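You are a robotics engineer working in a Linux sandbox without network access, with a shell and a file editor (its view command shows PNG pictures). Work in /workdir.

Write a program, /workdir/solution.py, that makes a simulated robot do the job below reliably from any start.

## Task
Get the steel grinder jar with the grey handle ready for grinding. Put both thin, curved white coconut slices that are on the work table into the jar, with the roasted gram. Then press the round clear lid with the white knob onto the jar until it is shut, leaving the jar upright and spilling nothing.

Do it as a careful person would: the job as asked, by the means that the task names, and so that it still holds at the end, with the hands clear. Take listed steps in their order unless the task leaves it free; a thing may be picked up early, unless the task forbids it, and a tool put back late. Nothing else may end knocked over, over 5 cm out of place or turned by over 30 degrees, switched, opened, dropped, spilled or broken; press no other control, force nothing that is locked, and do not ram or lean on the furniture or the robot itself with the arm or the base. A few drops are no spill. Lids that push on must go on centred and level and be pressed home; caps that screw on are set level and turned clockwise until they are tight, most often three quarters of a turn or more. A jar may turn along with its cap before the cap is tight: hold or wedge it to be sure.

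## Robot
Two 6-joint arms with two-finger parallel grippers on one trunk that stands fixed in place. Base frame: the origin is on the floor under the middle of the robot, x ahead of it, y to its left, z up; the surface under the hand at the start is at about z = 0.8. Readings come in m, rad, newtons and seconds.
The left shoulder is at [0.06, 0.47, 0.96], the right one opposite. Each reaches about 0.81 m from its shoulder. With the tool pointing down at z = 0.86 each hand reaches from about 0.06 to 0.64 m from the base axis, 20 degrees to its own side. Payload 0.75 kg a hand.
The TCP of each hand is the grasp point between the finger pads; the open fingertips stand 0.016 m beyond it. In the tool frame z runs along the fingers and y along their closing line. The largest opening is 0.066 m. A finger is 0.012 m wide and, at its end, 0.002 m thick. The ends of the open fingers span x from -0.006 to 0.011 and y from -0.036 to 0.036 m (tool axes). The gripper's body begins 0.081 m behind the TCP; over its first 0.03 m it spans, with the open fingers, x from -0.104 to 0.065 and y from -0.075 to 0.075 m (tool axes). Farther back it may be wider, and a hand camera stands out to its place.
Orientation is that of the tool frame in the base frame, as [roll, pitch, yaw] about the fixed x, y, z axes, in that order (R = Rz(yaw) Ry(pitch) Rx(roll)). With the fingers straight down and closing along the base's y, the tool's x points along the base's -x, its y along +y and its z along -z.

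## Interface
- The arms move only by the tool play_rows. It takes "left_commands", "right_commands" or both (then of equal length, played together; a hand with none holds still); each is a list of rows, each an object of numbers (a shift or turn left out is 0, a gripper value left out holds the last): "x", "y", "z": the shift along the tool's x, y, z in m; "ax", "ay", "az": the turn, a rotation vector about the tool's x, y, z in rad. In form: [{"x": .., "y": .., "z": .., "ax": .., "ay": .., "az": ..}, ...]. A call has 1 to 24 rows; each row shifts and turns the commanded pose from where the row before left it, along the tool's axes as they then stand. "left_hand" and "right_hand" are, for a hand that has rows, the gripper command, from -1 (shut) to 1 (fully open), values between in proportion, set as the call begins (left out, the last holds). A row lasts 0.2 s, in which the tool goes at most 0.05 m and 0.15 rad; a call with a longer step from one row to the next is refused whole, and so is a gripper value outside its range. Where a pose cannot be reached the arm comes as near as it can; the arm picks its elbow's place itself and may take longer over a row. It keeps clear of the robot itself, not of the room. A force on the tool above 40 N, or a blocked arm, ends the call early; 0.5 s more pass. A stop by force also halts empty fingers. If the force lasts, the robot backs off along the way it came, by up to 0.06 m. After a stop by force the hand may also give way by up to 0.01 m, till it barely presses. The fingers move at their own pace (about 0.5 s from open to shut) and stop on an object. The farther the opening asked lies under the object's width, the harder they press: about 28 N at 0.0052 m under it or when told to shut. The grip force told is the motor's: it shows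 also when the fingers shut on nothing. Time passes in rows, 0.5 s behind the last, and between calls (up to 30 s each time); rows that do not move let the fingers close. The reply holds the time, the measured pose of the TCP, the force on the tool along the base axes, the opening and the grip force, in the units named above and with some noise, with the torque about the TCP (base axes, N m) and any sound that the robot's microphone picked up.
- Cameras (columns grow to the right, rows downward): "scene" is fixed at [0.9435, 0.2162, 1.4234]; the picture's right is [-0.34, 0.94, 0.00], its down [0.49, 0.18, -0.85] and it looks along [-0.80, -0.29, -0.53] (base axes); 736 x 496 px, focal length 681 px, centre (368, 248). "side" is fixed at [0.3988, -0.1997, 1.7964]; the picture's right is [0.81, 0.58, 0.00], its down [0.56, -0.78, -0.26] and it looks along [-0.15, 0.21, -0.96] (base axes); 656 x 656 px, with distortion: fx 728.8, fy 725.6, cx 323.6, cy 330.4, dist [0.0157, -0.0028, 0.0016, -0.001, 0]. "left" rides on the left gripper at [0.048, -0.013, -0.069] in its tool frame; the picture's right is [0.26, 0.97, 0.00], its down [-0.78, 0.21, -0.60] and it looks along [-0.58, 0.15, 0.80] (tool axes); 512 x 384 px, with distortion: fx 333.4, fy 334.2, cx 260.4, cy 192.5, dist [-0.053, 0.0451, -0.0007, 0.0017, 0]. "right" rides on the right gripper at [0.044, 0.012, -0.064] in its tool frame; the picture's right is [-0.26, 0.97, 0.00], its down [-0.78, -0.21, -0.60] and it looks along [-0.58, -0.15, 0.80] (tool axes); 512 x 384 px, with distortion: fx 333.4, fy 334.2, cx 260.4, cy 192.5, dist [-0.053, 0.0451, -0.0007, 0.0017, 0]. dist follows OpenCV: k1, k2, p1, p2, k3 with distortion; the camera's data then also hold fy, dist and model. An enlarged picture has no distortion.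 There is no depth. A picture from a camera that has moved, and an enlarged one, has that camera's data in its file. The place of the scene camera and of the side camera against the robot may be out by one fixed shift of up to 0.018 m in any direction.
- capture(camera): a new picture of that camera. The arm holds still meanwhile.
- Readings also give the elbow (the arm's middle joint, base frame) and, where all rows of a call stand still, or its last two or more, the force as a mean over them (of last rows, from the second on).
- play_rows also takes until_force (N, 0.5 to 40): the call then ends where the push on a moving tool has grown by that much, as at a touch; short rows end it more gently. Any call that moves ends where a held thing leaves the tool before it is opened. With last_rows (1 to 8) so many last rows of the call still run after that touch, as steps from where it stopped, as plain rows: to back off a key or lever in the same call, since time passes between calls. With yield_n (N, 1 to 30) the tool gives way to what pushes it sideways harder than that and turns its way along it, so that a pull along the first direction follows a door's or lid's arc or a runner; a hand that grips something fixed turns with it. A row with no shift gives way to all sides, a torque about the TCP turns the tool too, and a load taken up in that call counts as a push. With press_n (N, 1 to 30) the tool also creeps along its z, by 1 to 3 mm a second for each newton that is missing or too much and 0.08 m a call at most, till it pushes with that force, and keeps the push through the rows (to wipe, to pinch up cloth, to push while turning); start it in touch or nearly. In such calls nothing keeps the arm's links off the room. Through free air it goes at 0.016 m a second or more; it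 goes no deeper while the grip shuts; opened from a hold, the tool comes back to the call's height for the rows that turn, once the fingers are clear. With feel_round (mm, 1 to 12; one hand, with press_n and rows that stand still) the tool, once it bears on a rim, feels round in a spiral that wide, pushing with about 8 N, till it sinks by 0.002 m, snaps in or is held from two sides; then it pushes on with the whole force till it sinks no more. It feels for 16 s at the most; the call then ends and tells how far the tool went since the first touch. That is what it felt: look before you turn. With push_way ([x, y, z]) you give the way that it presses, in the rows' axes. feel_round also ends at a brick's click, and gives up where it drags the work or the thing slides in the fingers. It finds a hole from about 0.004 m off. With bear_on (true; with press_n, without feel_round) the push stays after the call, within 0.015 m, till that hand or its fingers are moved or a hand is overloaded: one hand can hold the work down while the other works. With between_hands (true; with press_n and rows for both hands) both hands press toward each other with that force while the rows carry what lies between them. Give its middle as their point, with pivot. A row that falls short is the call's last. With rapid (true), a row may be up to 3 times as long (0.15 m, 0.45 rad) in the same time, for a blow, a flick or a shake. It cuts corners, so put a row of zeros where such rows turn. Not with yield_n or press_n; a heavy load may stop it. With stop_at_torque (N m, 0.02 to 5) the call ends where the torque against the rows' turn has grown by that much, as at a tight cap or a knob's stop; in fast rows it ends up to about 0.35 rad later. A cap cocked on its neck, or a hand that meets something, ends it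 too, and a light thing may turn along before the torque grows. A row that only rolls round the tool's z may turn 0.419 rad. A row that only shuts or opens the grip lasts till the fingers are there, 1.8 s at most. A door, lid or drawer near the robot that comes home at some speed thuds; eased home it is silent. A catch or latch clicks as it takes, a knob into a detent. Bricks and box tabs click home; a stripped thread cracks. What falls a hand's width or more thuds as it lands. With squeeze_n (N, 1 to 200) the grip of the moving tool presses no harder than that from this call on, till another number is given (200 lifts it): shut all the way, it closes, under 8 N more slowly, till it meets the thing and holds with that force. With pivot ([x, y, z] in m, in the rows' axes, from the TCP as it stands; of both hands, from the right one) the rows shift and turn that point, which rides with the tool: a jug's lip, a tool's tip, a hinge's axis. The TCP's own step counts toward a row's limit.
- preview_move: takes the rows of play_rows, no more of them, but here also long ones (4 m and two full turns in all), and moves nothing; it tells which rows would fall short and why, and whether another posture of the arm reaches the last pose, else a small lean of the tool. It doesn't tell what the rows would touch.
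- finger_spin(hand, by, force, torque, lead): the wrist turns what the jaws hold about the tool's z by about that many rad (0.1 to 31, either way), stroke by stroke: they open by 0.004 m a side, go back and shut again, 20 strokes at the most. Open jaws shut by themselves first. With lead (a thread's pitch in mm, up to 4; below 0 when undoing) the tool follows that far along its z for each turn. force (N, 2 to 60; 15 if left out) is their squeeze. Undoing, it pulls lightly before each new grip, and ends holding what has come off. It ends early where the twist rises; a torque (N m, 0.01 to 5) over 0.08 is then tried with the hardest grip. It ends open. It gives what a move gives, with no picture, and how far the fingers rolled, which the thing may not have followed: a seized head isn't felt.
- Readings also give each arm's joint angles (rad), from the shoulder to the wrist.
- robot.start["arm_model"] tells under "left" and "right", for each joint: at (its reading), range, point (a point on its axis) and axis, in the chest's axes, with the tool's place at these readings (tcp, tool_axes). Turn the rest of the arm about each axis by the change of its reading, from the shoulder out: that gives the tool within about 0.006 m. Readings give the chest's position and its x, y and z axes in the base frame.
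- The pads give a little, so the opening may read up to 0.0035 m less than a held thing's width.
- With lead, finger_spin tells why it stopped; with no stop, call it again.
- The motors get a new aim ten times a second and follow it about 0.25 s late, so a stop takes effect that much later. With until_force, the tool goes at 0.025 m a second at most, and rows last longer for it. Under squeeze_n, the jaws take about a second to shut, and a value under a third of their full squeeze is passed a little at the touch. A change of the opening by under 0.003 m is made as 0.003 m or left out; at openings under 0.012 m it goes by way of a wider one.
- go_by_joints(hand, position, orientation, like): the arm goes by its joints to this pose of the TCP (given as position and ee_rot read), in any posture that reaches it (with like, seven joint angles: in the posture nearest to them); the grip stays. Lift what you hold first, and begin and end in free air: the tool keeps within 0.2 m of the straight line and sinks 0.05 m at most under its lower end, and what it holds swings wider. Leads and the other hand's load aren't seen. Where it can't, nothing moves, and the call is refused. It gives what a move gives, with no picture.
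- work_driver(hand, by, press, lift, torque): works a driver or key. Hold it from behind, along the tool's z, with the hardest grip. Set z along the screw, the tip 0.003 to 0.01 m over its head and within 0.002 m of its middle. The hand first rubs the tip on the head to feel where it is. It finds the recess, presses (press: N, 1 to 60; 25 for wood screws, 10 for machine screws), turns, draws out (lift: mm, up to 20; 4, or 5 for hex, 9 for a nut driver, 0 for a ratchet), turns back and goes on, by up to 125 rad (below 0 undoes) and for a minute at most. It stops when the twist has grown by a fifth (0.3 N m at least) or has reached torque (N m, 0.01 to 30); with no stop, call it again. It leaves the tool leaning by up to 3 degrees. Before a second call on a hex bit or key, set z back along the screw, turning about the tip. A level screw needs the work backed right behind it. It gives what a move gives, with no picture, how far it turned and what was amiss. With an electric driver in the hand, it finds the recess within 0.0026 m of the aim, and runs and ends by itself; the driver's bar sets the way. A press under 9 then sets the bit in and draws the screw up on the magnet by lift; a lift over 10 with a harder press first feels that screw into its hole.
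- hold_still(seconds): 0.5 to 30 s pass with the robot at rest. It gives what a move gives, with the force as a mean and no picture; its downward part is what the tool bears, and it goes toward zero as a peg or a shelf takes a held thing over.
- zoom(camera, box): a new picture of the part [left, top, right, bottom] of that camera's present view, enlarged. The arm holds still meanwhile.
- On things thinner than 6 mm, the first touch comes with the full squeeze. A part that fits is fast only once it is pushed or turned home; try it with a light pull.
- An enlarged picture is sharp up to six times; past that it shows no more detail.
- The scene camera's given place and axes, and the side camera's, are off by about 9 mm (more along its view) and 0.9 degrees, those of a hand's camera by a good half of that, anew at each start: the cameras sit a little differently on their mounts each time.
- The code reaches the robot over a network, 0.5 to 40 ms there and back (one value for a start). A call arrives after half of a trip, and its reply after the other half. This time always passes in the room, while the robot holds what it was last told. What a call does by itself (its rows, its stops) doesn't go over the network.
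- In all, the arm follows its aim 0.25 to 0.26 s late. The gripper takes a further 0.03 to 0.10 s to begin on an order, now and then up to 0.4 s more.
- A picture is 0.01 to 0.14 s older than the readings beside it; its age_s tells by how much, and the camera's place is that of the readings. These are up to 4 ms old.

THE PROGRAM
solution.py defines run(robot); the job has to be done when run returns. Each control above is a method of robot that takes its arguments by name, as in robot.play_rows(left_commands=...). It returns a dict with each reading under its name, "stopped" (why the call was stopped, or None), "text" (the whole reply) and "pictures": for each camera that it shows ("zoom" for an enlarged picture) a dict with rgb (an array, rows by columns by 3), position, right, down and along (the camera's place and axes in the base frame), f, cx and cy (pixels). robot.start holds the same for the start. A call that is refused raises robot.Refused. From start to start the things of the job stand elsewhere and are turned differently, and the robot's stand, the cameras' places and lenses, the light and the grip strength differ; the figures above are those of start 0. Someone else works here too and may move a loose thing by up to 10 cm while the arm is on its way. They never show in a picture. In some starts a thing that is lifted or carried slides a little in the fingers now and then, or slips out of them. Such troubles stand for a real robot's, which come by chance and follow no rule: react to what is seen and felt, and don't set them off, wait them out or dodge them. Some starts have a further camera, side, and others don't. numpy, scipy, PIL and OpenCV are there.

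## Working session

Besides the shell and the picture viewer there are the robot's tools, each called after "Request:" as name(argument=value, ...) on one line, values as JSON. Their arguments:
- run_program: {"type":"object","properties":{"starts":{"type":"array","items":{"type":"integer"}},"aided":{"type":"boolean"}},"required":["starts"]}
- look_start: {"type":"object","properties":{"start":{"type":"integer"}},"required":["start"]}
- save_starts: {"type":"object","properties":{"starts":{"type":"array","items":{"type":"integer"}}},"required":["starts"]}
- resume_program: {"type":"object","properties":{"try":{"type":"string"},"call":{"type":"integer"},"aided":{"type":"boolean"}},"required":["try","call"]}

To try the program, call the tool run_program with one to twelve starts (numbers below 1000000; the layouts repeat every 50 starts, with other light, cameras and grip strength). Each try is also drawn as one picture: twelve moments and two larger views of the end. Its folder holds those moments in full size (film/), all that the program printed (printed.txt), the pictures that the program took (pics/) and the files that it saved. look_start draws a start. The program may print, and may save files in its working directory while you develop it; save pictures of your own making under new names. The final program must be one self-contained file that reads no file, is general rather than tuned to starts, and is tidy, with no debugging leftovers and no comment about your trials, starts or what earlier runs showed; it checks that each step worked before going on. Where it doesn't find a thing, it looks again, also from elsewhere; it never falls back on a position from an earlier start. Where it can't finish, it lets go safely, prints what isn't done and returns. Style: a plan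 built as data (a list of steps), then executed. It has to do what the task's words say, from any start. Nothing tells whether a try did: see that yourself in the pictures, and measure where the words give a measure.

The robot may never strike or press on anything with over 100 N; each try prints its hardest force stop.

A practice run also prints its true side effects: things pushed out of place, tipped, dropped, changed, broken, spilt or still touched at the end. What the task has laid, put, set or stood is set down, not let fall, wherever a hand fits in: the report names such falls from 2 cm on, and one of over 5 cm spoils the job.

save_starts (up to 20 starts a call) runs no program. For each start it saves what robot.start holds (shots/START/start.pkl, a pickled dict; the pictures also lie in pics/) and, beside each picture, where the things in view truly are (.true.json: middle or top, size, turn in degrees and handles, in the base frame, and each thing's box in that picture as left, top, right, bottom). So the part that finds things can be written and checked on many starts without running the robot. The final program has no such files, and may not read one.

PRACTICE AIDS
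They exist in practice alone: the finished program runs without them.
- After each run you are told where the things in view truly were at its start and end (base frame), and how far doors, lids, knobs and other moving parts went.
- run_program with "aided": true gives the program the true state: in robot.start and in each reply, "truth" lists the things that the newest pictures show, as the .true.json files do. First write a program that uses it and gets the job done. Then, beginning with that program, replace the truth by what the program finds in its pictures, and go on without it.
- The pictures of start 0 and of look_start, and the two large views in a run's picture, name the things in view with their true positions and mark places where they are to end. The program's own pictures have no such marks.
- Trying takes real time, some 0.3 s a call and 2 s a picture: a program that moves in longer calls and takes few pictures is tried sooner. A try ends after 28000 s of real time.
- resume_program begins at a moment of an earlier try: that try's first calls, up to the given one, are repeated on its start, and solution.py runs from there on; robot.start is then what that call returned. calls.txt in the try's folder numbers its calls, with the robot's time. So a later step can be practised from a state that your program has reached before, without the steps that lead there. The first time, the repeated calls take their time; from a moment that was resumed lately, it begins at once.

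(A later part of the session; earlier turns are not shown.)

Request:
run_program(starts=[108,109,110,111,112,113,114,115])

```text
start 108: the program ran to its end; ended at 877 s after 452 calls; force stops 1, the hardest at 40 N; side effects: none; picture: runs/084_start108/film.png
truly, at the start (base frame, m): coconut slice middle [0.425, -0.105, 0.803], turned -178.0 degrees; grinder jar middle [0.35, -0.005, 0.856], turned -175.0 degrees; coconut slice middle [0.513, -0.165, 0.803], turned 75.0 degrees; lid latch middle [0.423, 0.0, 0.904], slid to 0.0 (shut 0.0, open 0.009); jar spindle middle [0.327, -0.007, 0.831], turned to -0.0 degrees (shut 0.0, open 360.0); grinder jar lid middle [0.44, 0.15, 0.823], turned -90.0 degrees
truly, at the end (base frame, m): coconut slice middle [0.327, 0.002, 0.858], turned 6.0 degrees; grinder jar middle [0.349, -0.005, 0.856], turned -176.0 degrees; coconut slice middle [0.306, -0.027, 0.857], turned 113.0 degrees; dough ball middle [0.599, -0.537, 0.816]; dough ball middle [0.605, -0.46, 0.816]
truly, parts that move: lid latch slides from 0 (shut) to 9 (open) mm: 0 at the start, 0 to 0 on the way, 0 at the end; jar spindle turns from 0 (shut) to 360 (open) degrees: -0 at the start, -0 to -0 on the way, 0 at the end
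put the first slice into the jar: the right arm was stopped in row 4 (right hand): the force on the tool passed its limit at 40 N (the readings are from after the stop); the commanded pose is now the measured one
put the first slice into the jar: the right arm was stopped in row 4 (right hand): the held thing left the tool; the commanded pose is now the measured one
Done: both slices are in the jar and its lid is shut.

start 109: the program ran to its end; ended at 392 s after 218 calls; force stops 0; side effects: none; picture: runs/084_start109/film.png
truly, at the start (base frame, m): coconut slice middle [0.488, -0.102, 0.803], turned 47.0 degrees; grinder jar middle [0.401, 0.091, 0.856], turned 177.0 degrees; coconut slice middle [0.378, -0.19, 0.803], turned 178.0 degrees; lid latch middle [0.474, 0.086, 0.904], slid to 0.0 (shut 0.0, open 0.009); jar spindle middle [0.378, 0.092, 0.831], turned to -0.0 degrees (shut 0.0, open 360.0); grinder jar lid middle [0.44, 0.25, 0.823], turned -90.0 degrees
truly, at the end (base frame, m): coconut slice middle [0.367, 0.11, 0.86], turned 23.0 degrees; grinder jar middle [0.399, 0.092, 0.856], turned 177.0 degrees; coconut slice middle [0.396, 0.119, 0.858], turned 141.0 degrees; dough ball middle [0.599, -0.437, 0.816]
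truly, parts that move: lid latch slides from 0 (shut) to 9 (open) mm: 0 at the start, 0 to 0 on the way, 0 at the end; jar spindle turns from 0 (shut) to 360 (open) degrees: -0 at the start, -0 to -0 on the way, 0 at the end
Done: both slices are in the jar and its lid is shut.

start 110: the program ran to its end; ended at 422 s after 261 calls; force stops 0; side effects: none; picture: runs/084_start110/film.png
truly, at the start (base frame, m): coconut slice middle [0.519, -0.123, 0.803], turned -166.0 degrees; grinder jar middle [0.333, 0.05, 0.856], turned 180.0 degrees; coconut slice middle [0.367, -0.072, 0.803], turned 58.0 degrees; lid latch middle [0.406, 0.049, 0.904], slid to 0.0 (shut 0.0, open 0.009); grinder jar lid middle [0.39, 0.2, 0.823], turned -90.0 degrees; jar spindle middle [0.31, 0.05, 0.831], turned to -0.0 degrees (shut 0.0, open 360.0)
truly, at the end (base frame, m): coconut slice middle [0.323, 0.057, 0.86], turned 58.0 degrees; grinder jar middle [0.33, 0.054, 0.856], turned 179.0 degrees; coconut slice middle [0.291, 0.028, 0.858], turned 159.0 degrees; dough ball middle [0.549, -0.486, 0.816]; dough ball middle [0.555, -0.41, 0.816]; steel bowl middle [0.565, 0.55, 0.828], turned -90.0 degrees; small steel plate middle [0.575, -0.45, 0.809], turned -90.0 degrees; kitchen scale tare button middle [0.517, 0.705, 0.819], slid to -0.0 (shut 0.0, open 0.002); dough ball middle [0.614, -0.451, 0.817]
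truly, parts that move: lid latch slides from 0 (shut) to 9 (open) mm: 0 at the start, 0 to 0 on the way, 0 at the end; jar spindle turns from 0 (shut) to 360 (open) degrees: -0 at the start, -0 to -0 on the way, -0 at the end; speed dial turns from 0 (shut) to 135 (open) degrees: 0 at the start, 0 to 0 on the way, 0 at the end; kitchen scale tare button slides from 0 (shut) to 2 (open) mm: -0 at the start, -0 to -0 on the way, -0 at the end
Done: both slices are in the jar and its lid is shut.

start 111: the program ran to its end; ended at 392 s after 221 calls; force stops 0; side effects: none; picture: runs/084_start111/film.png
truly, at the start (base frame, m): coconut slice middle [0.378, -0.192, 0.803], turned 108.0 degrees; grinder jar middle [0.305, 0.043, 0.856], turned -177.0 degrees; coconut slice middle [0.351, -0.085, 0.803], turned 98.0 degrees; lid latch middle [0.378, 0.046, 0.904], slid to 0.0 (shut 0.0, open 0.009); grinder jar lid middle [0.39, 0.2, 0.823], turned -90.0 degrees; jar spindle middle [0.282, 0.042, 0.831], turned to -0.0 degrees (shut 0.0, open 360.0)
truly, at the end (base frame, m): coconut slice middle [0.302, 0.054, 0.858], turned 105.0 degrees; grinder jar middle [0.305, 0.044, 0.856], turned -177.0 degrees; coconut slice middle [0.275, 0.034, 0.859], turned 131.0 degrees; dough ball middle [0.549, -0.486, 0.816]; dough ball middle [0.555, -0.41, 0.816]; steel bowl middle [0.565, 0.55, 0.828], turned -90.0 degrees; small steel plate middle [0.575, -0.45, 0.809], turned -90.0 degrees; kitchen scale tare button middle [0.517, 0.705, 0.819], slid to -0.0 (shut 0.0, open 0.002); dough ball middle [0.614, -0.451, 0.817]
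truly, parts that move: lid latch slides from 0 (shut) to 9 (open) mm: 0 at the start, 0 to 0 on the way, 0 at the end; jar spindle turns from 0 (shut) to 360 (open) degrees: -0 at the start, -0 to -0 on the way, 0 at the end; pulse button slides from 0 (shut) to 4 (open) mm: -0 at the start, -0 to -0 on the way, -0 at the end; speed dial turns from 0 (shut) to 135 (open) degrees: 0 at the start, 0 to 0 on the way, 0 at the end; kitchen scale tare button slides from 0 (shut) to 2 (open) mm: -0 at the start, -0 to -0 on the way, -0 at the end
Done: both slices are in the jar and its lid is shut.

start 112: the program ran to its end; ended at 523 s after 295 calls; force stops 0; side effects: coconut slice was let fall 3 cm into its place; picture: runs/084_start112/film.png
truly, at the start (base frame, m): coconut slice middle [0.45, -0.175, 0.803], turned 77.0 degrees; grinder jar middle [0.457, 0.073, 0.856], turned -166.0 degrees; coconut slice middle [0.33, -0.119, 0.803], turned -86.0 degrees; jar spindle middle [0.435, 0.068, 0.831], turned to -0.0 degrees (shut 0.0, open 360.0); lid latch middle [0.528, 0.09, 0.904], slid to 0.0 (shut 0.0, open 0.009); grinder jar lid middle [0.39, 0.25, 0.823], turned -90.0 degrees
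truly, at the end (base frame, m): coconut slice middle [0.423, 0.048, 0.858], turned 6.0 degrees; grinder jar middle [0.454, 0.076, 0.856], turned -167.0 degrees; coconut slice middle [0.45, 0.1, 0.858], turned 151.0 degrees; dough ball middle [0.549, -0.436, 0.816]; dough ball middle [0.555, -0.36, 0.816]; small steel plate middle [0.575, -0.4, 0.809], turned -90.0 degrees
truly, parts that move: jar spindle turns from 0 (shut) to 360 (open) degrees: -0 at the start, -0 to -0 on the way, -0 at the end; lid latch slides from 0 (shut) to 9 (open) mm: 0 at the start, 0 to 0 on the way, 0 at the end
put the second slice into the jar: the right arm was stopped in row 12 (right hand): the held thing left the tool; the commanded pose is now the measured one
Done: both slices are in the jar and its lid is shut.

start 113: the program ran to its end; ended at 362 s after 217 calls; force stops 0; side effects: none; picture: runs/084_start113/film.png
truly, at the start (base frame, m): coconut slice middle [0.399, -0.2, 0.803], turned -19.0 degrees; grinder jar middle [0.345, 0.03, 0.856], turned 176.0 degrees; coconut slice middle [0.458, -0.082, 0.803], turned 77.0 degrees; lid latch middle [0.418, 0.025, 0.904], slid to 0.0 (shut 0.0, open 0.009); jar spindle middle [0.322, 0.032, 0.831], turned to -0.0 degrees (shut 0.0, open 360.0); grinder jar lid middle [0.39, 0.2, 0.823], turned -90.0 degrees
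truly, at the end (base frame, m): coconut slice middle [0.319, 0.023, 0.861], turned 5.0 degrees; grinder jar middle [0.344, 0.032, 0.856], turned 175.0 degrees; coconut slice middle [0.341, 0.018, 0.86], turned -130.0 degrees; dough ball middle [0.549, -0.486, 0.816]; dough ball middle [0.555, -0.41, 0.816]; small steel plate middle [0.575, -0.45, 0.809], turned -90.0 degrees; steel bowl middle [0.565, 0.55, 0.828], turned -90.0 degrees; kitchen scale tare button middle [0.517, 0.705, 0.819], slid to -0.0 (shut 0.0, open 0.002); dough ball middle [0.614, -0.451, 0.817]
truly, parts that move: lid latch slides from 0 (shut) to 9 (open) mm: 0 at the start, 0 to 0 on the way, 0 at the end; jar spindle turns from 0 (shut) to 360 (open) degrees: -0 at the start, -0 to -0 on the way, 0 at the end; speed dial turns from 0 (shut) to 135 (open) degrees: 0 at the start, 0 to 0 on the way, 0 at the end; kitchen scale tare button slides from 0 (shut) to 2 (open) mm: -0 at the start, -0 to -0 on the way, -0 at the end
Done: both slices are in the jar and its lid is shut.

start 114: the program ran to its end; ended at 657 s after 334 calls; force stops 0; side effects: coconut slice was let fall 2 cm into its place; picture: runs/084_start114/film.png
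truly, at the start (base frame, m): coconut slice middle [0.465, -0.186, 0.803], turned 36.0 degrees; grinder jar middle [0.444, -0.036, 0.856], turned 128.0 degrees; coconut slice middle [0.287, -0.211, 0.803], turned -123.0 degrees; lid latch middle [0.489, -0.094, 0.904], slid to 0.0 (shut 0.0, open 0.009); grinder jar lid middle [0.39, 0.2, 0.823], turned -90.0 degrees; jar spindle middle [0.43, -0.018, 0.831], turned to -0.0 degrees (shut 0.0, open 360.0); dough ball middle [0.555, -0.41, 0.816]; tablespoon middle [0.621, -0.145, 0.809], turned -101.0 degrees
truly, at the end (base frame, m): coconut slice middle [0.443, 0.001, 0.859], turned -34.0 degrees; grinder jar middle [0.443, -0.033, 0.856], turned 127.0 degrees; coconut slice middle [0.398, -0.019, 0.858], turned 135.0 degrees; dough ball middle [0.549, -0.486, 0.816]; dough ball middle [0.555, -0.41, 0.816]; small steel plate middle [0.575, -0.45, 0.809], turned -90.0 degrees; dough ball middle [0.614, -0.451, 0.817]
truly, parts that move: lid latch slides from 0 (shut) to 9 (open) mm: 0 at the start, 0 to 0 on the way, 0 at the end; jar spindle turns from 0 (shut) to 360 (open) degrees: -0 at the start, -0 to -0 on the way, 0 at the end; pulse button slides from 0 (shut) to 4 (open) mm: -0 at the start, -0 to -0 on the way, -0 at the end; speed dial turns from 0 (shut) to 135 (open) degrees: 0 at the start, 0 to 0 on the way, 0 at the end
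put the first slice into the jar: the right arm was stopped in row 14 (right hand): the held thing left the tool; the commanded pose is now the measured one
put the first slice into the jar: the right arm was stopped in row 6 (right hand): the held thing left the tool; the commanded pose is now the measured one
Done: both slices are in the jar and its lid is shut.

start 115: the program ran to its end; ended at 500 s after 267 calls; force stops 0; side effects: none; picture: runs/084_start115/film.png
truly, at the start (base frame, m): coconut slice middle [0.498, -0.131, 0.803], turned -67.0 degrees; grinder jar middle [0.283, -0.159, 0.856], turned 166.0 degrees; coconut slice middle [0.369, -0.325, 0.803], turned 2.0 degrees; lid latch middle [0.354, -0.177, 0.904], slid to 0.0 (shut 0.0, open 0.009); steel bowl middle [0.565, 0.45, 0.828], turned -90.0 degrees; kitchen scale tare button middle [0.517, 0.605, 0.819], slid to -0.0 (shut 0.0, open 0.002); jar spindle middle [0.261, -0.154, 0.831], turned to -0.0 degrees (shut 0.0, open 360.0); dough ball middle [0.555, -0.51, 0.816]; kitchen scale middle [0.6, 0.665, 0.809], turned -87.0 degrees; tablespoon middle [0.621, -0.245, 0.809], turned -101.0 degrees; dough ball middle [0.549, -0.586, 0.816]; small steel plate middle [0.575, -0.55, 0.809], turned -90.0 degrees; speed dial middle [0.735, 0.435, 0.868], turned to 0.0 degrees (shut 0.0, open 135.0); dough ball middle [0.614, -0.551, 0.817]; pulse button middle [0.74, 0.381, 0.874], slid to -0.0 (shut 0.0, open 0.004); measuring cup middle [0.7, -0.42, 0.817], turned -98.0 degrees
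truly, at the end (base frame, m): coconut slice middle [0.267, -0.147, 0.858], turned 153.0 degrees; grinder jar middle [0.283, -0.158, 0.856], turned 166.0 degrees; coconut slice middle [0.279, -0.176, 0.86], turned -157.0 degrees; kitchen scale tare button middle [0.517, 0.605, 0.819], slid to -0.0 (shut 0.0, open 0.002); lid latch middle [0.354, -0.176, 0.904], slid to 0.0 (shut 0.0, open 0.009); grinder jar lid middle [0.261, -0.153, 0.922], turned -90.0 degrees; dough ball middle [0.555, -0.51, 0.816]; steel bowl middle [0.565, 0.45, 0.828], turned -90.0 degrees; dough ball middle [0.549, -0.586, 0.816]; small steel plate middle [0.575, -0.55, 0.809], turned -90.0 degrees; jar spindle middle [0.261, -0.153, 0.831], turned to -0.0 degrees (shut 0.0, open 360.0)
truly, parts that move: lid latch slides from 0 (shut) to 9 (open) mm: 0 at the start, 0 to 0 on the way, 0 at the end; kitchen scale tare button slides from 0 (shut) to 2 (open) mm: -0 at the start, -0 to -0 on the way, -0 at the end; jar spindle turns from 0 (shut) to 360 (open) degrees: -0 at the start, -0 to -0 on the way, -0 at the end; speed dial turns from 0 (shut) to 135 (open) degrees: 0 at the start, 0 to 0 on the way, 0 at the end; pulse button slides from 0 (shut) to 4 (open) mm: -0 at the start, -0 to -0 on the way, -0 at the end; drive coupler turns from 0 (shut) to 360 (open) degrees: -0 at the start, -0 to -0 on the way, -0 at the end
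put the second slice into the jar: the right arm was stopped in row 2 (right hand): the held thing left the tool; the commanded pose is now the measured one
Done: both slices are in the jar and its lid is shut.
```

```bash
cd /workdir
cat dev/ends.py; cat dev/speck.py; python3 dev/ends.py 084_start108 084_start109 084_start110 084_start111 084_start112 084_start113 084_start114 084_start115; for s in 108 109 110 111 112 113 114 115; do python3 dev/speck.py 084_start$s; done; for s in 100 101 102 103 104 105 106 107; do python3 dev/speck.py 081_start$s; done
```

```text
import sys,glob,numpy as np,cv2
from PIL import Image
cols=[]
for r in sys.argv[1:]:
    a=np.array(Image.open(sorted(glob.glob(f'runs/{r}/film/*.png'))[-1]).convert('RGB'))
    z=np.array(Image.open(sorted(glob.glob(f'runs/{r}/pics/*_zoom.png'),key=lambda p:int(p.split('/')[-1].split('_')[0]))[-1]).convert('RGB'))
    a=cv2.resize(a,(400,270),interpolation=cv2.INTER_AREA); z=cv2.resize(z,(400,300),interpolation=cv2.INTER_AREA)
    cv2.putText(a,r,(5,18),0,.6,(255,255,0),2); cols.append(np.vstack([a,z]))
n=(len(cols)+1)//2; cols+=[cols[0]*0]*(2*n-len(cols))
Image.fromarray(np.vstack([np.hstack(cols[:n]),np.hstack(cols[n:])])).save('dev/a.png')
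import sys,glob,cv2,numpy as np
def specks(run):
    fs=sorted(glob.glob(f'/workdir/runs/{run}/film/*.png'))
    a,b=(cv2.imread(f).astype('f4') for f in (fs[0],fs[-1]))
    d=cv2.GaussianBlur((b-a)[...,1],(0,0),0.8)
    top=cv2.morphologyEx(d,cv2.MORPH_TOPHAT,np.ones((11,11)))
    m=(top>25)&(d>25)
    n,l,st,c=cv2.connectedComponentsWithStats(m.astype('u1'))
    out=[]
    for i in range(1,n):
        if st[i,4]>80: continue
        own=(l==i).astype('u1'); ring=(cv2.dilate(own,np.ones((17,17)))>0)&(cv2.dilate(own,np.ones((7,7)))==0)
        if np.percentile(np.abs(d[ring]),80)<12 and top[l==i].max()>40:
            out.append((c[i].round().astype(int).tolist(),int(st[i,4]),int(top[l==i].max())))
    return out,fs[-1]
if __name__=='__main__':
    for r in sys.argv[1:]: print(r,specks(r)[0])
084_start108 [([60, 347], 35, 53)]
084_start109 [([304, 270], 16, 97)]
084_start110 [([23, 156], 13, 71), ([340, 235], 11, 48)]
084_start111 [([248, 124], 54, 192), ([35, 191], 52, 78), ([341, 291], 18, 43), ([395, 328], 62, 71), ([278, 397], 23, 125)]
084_start112 [([289, 349], 13, 41)]
084_start113 [([415, 279], 42, 66), ([367, 318], 12, 59), ([452, 341], 47, 49), ([244, 360], 27, 141)]
084_start114 [([389, 106], 21, 53)]
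084_start115 [([23, 71], 16, 45), ([515, 150], 77, 57), ([447, 295], 16, 53)]
081_start100 []
081_start101 [([259, 164], 8, 43)]
081_start102 [([393, 88], 13, 44), ([298, 144], 7, 45), ([295, 213], 49, 67), ([477, 329], 46, 52), ([217, 378], 54, 44)]
081_start103 [([410, 311], 49, 48), ([421, 356], 57, 82)]
081_start104 []
081_start105 [([105, 269], 6, 40)]
081_start106 [([415, 108], 39, 41), ([238, 286], 18, 50), ([367, 312], 9, 42)]
081_start107 [([205, 260], 24, 41)]
```

View /workdir/dev/a.png

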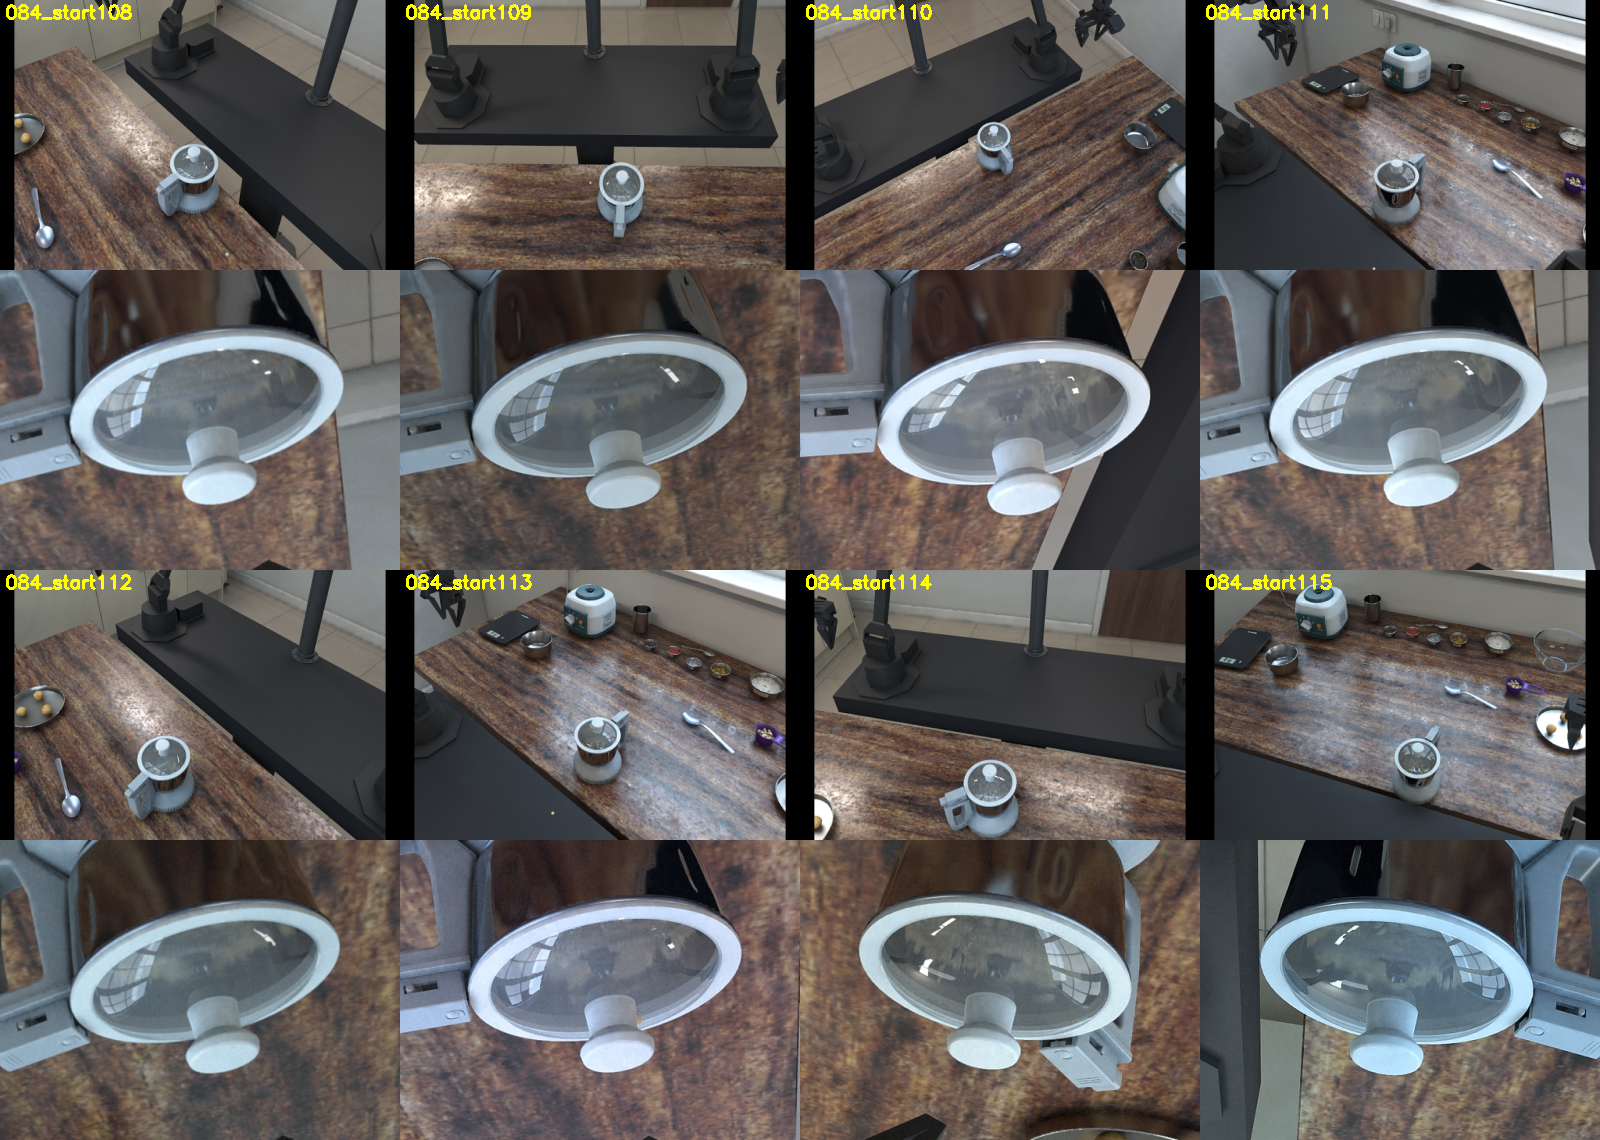

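```bash
cd /workdir; python3 - <<'EOF'
import glob,cv2,numpy as np
rows=[]
for r in ('084_start109','084_start111','084_start113'):
    fs=sorted(glob.glob(f'runs/{r}/film/*.png')); a,b=cv2.imread(fs[0]),cv2.imread(fs[-1]); print(a.shape,len(fs))
    c=lambda im: cv2.resize(im[150:400,170:500],None,fx=2.2,fy=2.2,interpolation=cv2.INTER_CUBIC)
    rows.append(np.hstack([c(a),c(b)]))
cv2.imwrite('dev/a.png',np.vstack(rows))
EOF
cat runs/084_start113/printed.txt; ls runs/084_start113
```

```text
(400, 640, 3) 12
(400, 640, 3) 12
(400, 640, 3) 12
Done: both slices are in the jar and its lid is shut.
calls.txt
film
film.png
pics
printed.txt
solution.py
```

View /workdir/dev/a.png

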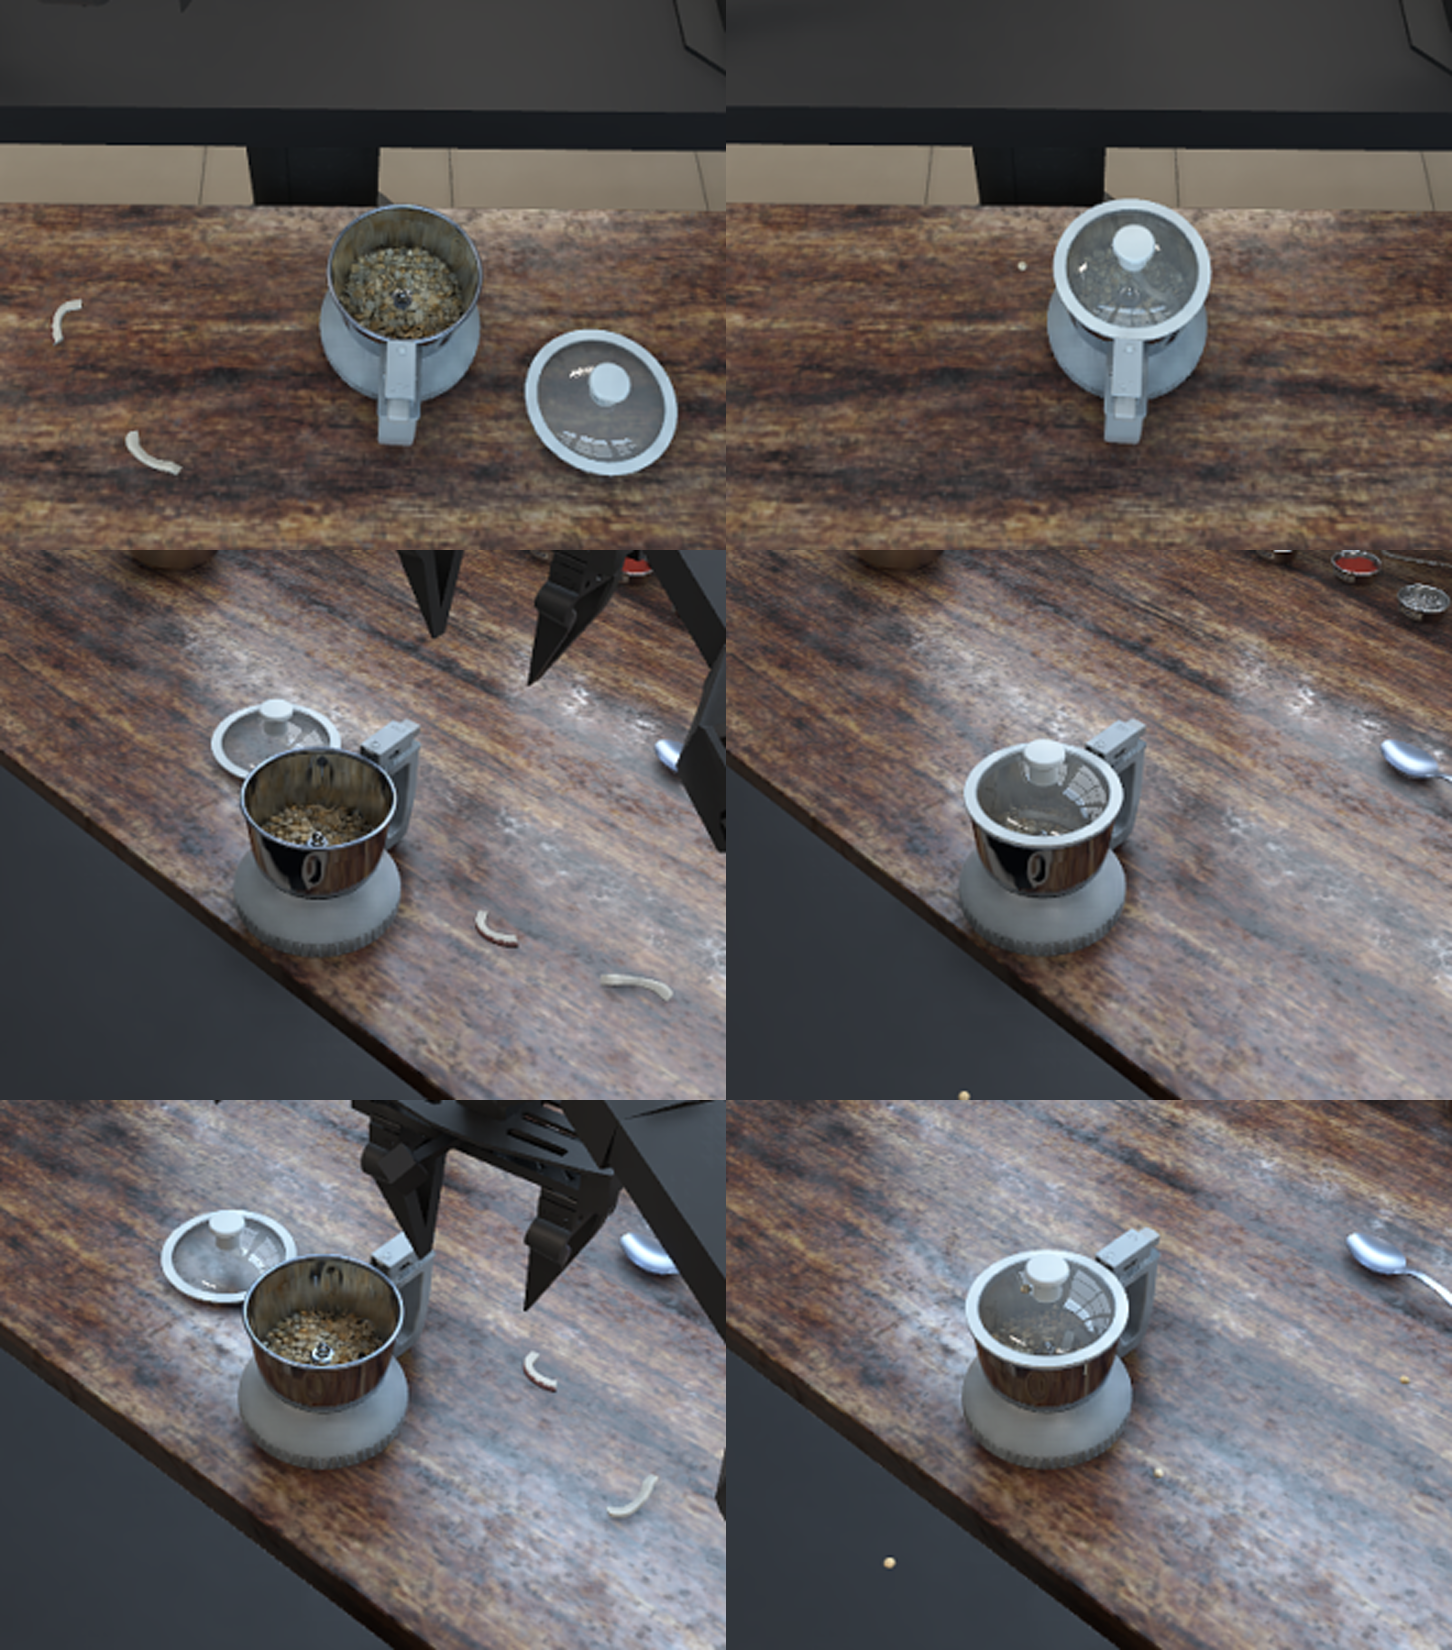

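```bash
cd /workdir; ls runs/084_start113/film runs/084_start113/pics | tr '\n' ' ' | cut -c1-2500; echo; sed -n 1,5p runs/084_start113/calls.txt | cut -c1-300; python3 - <<'EOF'
import glob,cv2,numpy as np
r='084_start113'
fs=sorted(glob.glob(f'runs/{r}/film/*.png'))
ims=[cv2.resize(cv2.imread(f)[170:400,200:500],None,fx=1.35,fy=1.35,interpolation=cv2.INTER_CUBIC) for f in fs]
for im,f in zip(ims,fs): cv2.putText(im,f.split('/')[-1],(5,18),0,.6,(0,255,255),2)
cv2.imwrite('dev/a.png',np.vstack([np.hstack(ims[i:i+4]) for i in (0,4,8)]))
EOF
```

```text
runs/084_start113/film: 00_0s.png 01_19s.png 02_41s.png 03_60s.png 04_84s.png 05_112s.png 06_143s.png 07_170s.png 08_214s.png 09_252s.png 10_314s.png 11_362s.png  runs/084_start113/pics: 000_left.json 000_left.png 000_right.json 000_right.png 000_scene.json 000_scene.png 000_side.json 000_side.png 007_left.json 007_left.png 009_left.json 009_left.png 013_left.json 013_left.png 016_left.json 016_left.png 019_left.json 019_left.png 025_left.json 025_left.png 033_right.json 033_right.png 035_right.json 035_right.png 039_right.json 039_right.png 042_right.json 042_right.png 045_right.json 045_right.png 051_right.json 051_right.png 058_left.json 058_left.png 064_right.json 064_right.png 065_zoom.json 065_zoom.png 069_right.json 069_right.png 090_right.json 090_right.png 091_zoom.json 091_zoom.png 117_left.json 117_left.png 120_right.json 120_right.png 121_zoom.json 121_zoom.png 122_zoom.json 122_zoom.png 126_left.json 126_left.png 130_right.json 130_right.png 131_zoom.json 131_zoom.png 135_right.json 135_right.png 155_right.json 155_right.png 156_zoom.json 156_zoom.png 180_left.json 180_left.png 183_right.json 183_right.png 184_zoom.json 184_zoom.png 185_zoom.json 185_zoom.png 190_right.json 190_right.png 194_left.json 194_left.png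 195_zoom.json 195_zoom.png 198_left.json 198_left.png 214_left.json 214_left.png 215_zoom.json 215_zoom.png 216_left.json 216_left.png 217_zoom.json 217_zoom.png 219_left.json 219_left.png 220_zoom.json 220_zoom.png 227_left.json 227_left.png 228_zoom.json 228_zoom.png 235_left.json 235_left.png 236_zoom.json 236_zoom.png 245_right.json 245_right.png 248_left.json 248_left.png 249_zoom.json 249_zoom.png 

1 5.4 s play_rows
2 6.9 s play_rows
3 8.4 s play_rows
4 10.7 s play_rows
5 10.7 s capture
```

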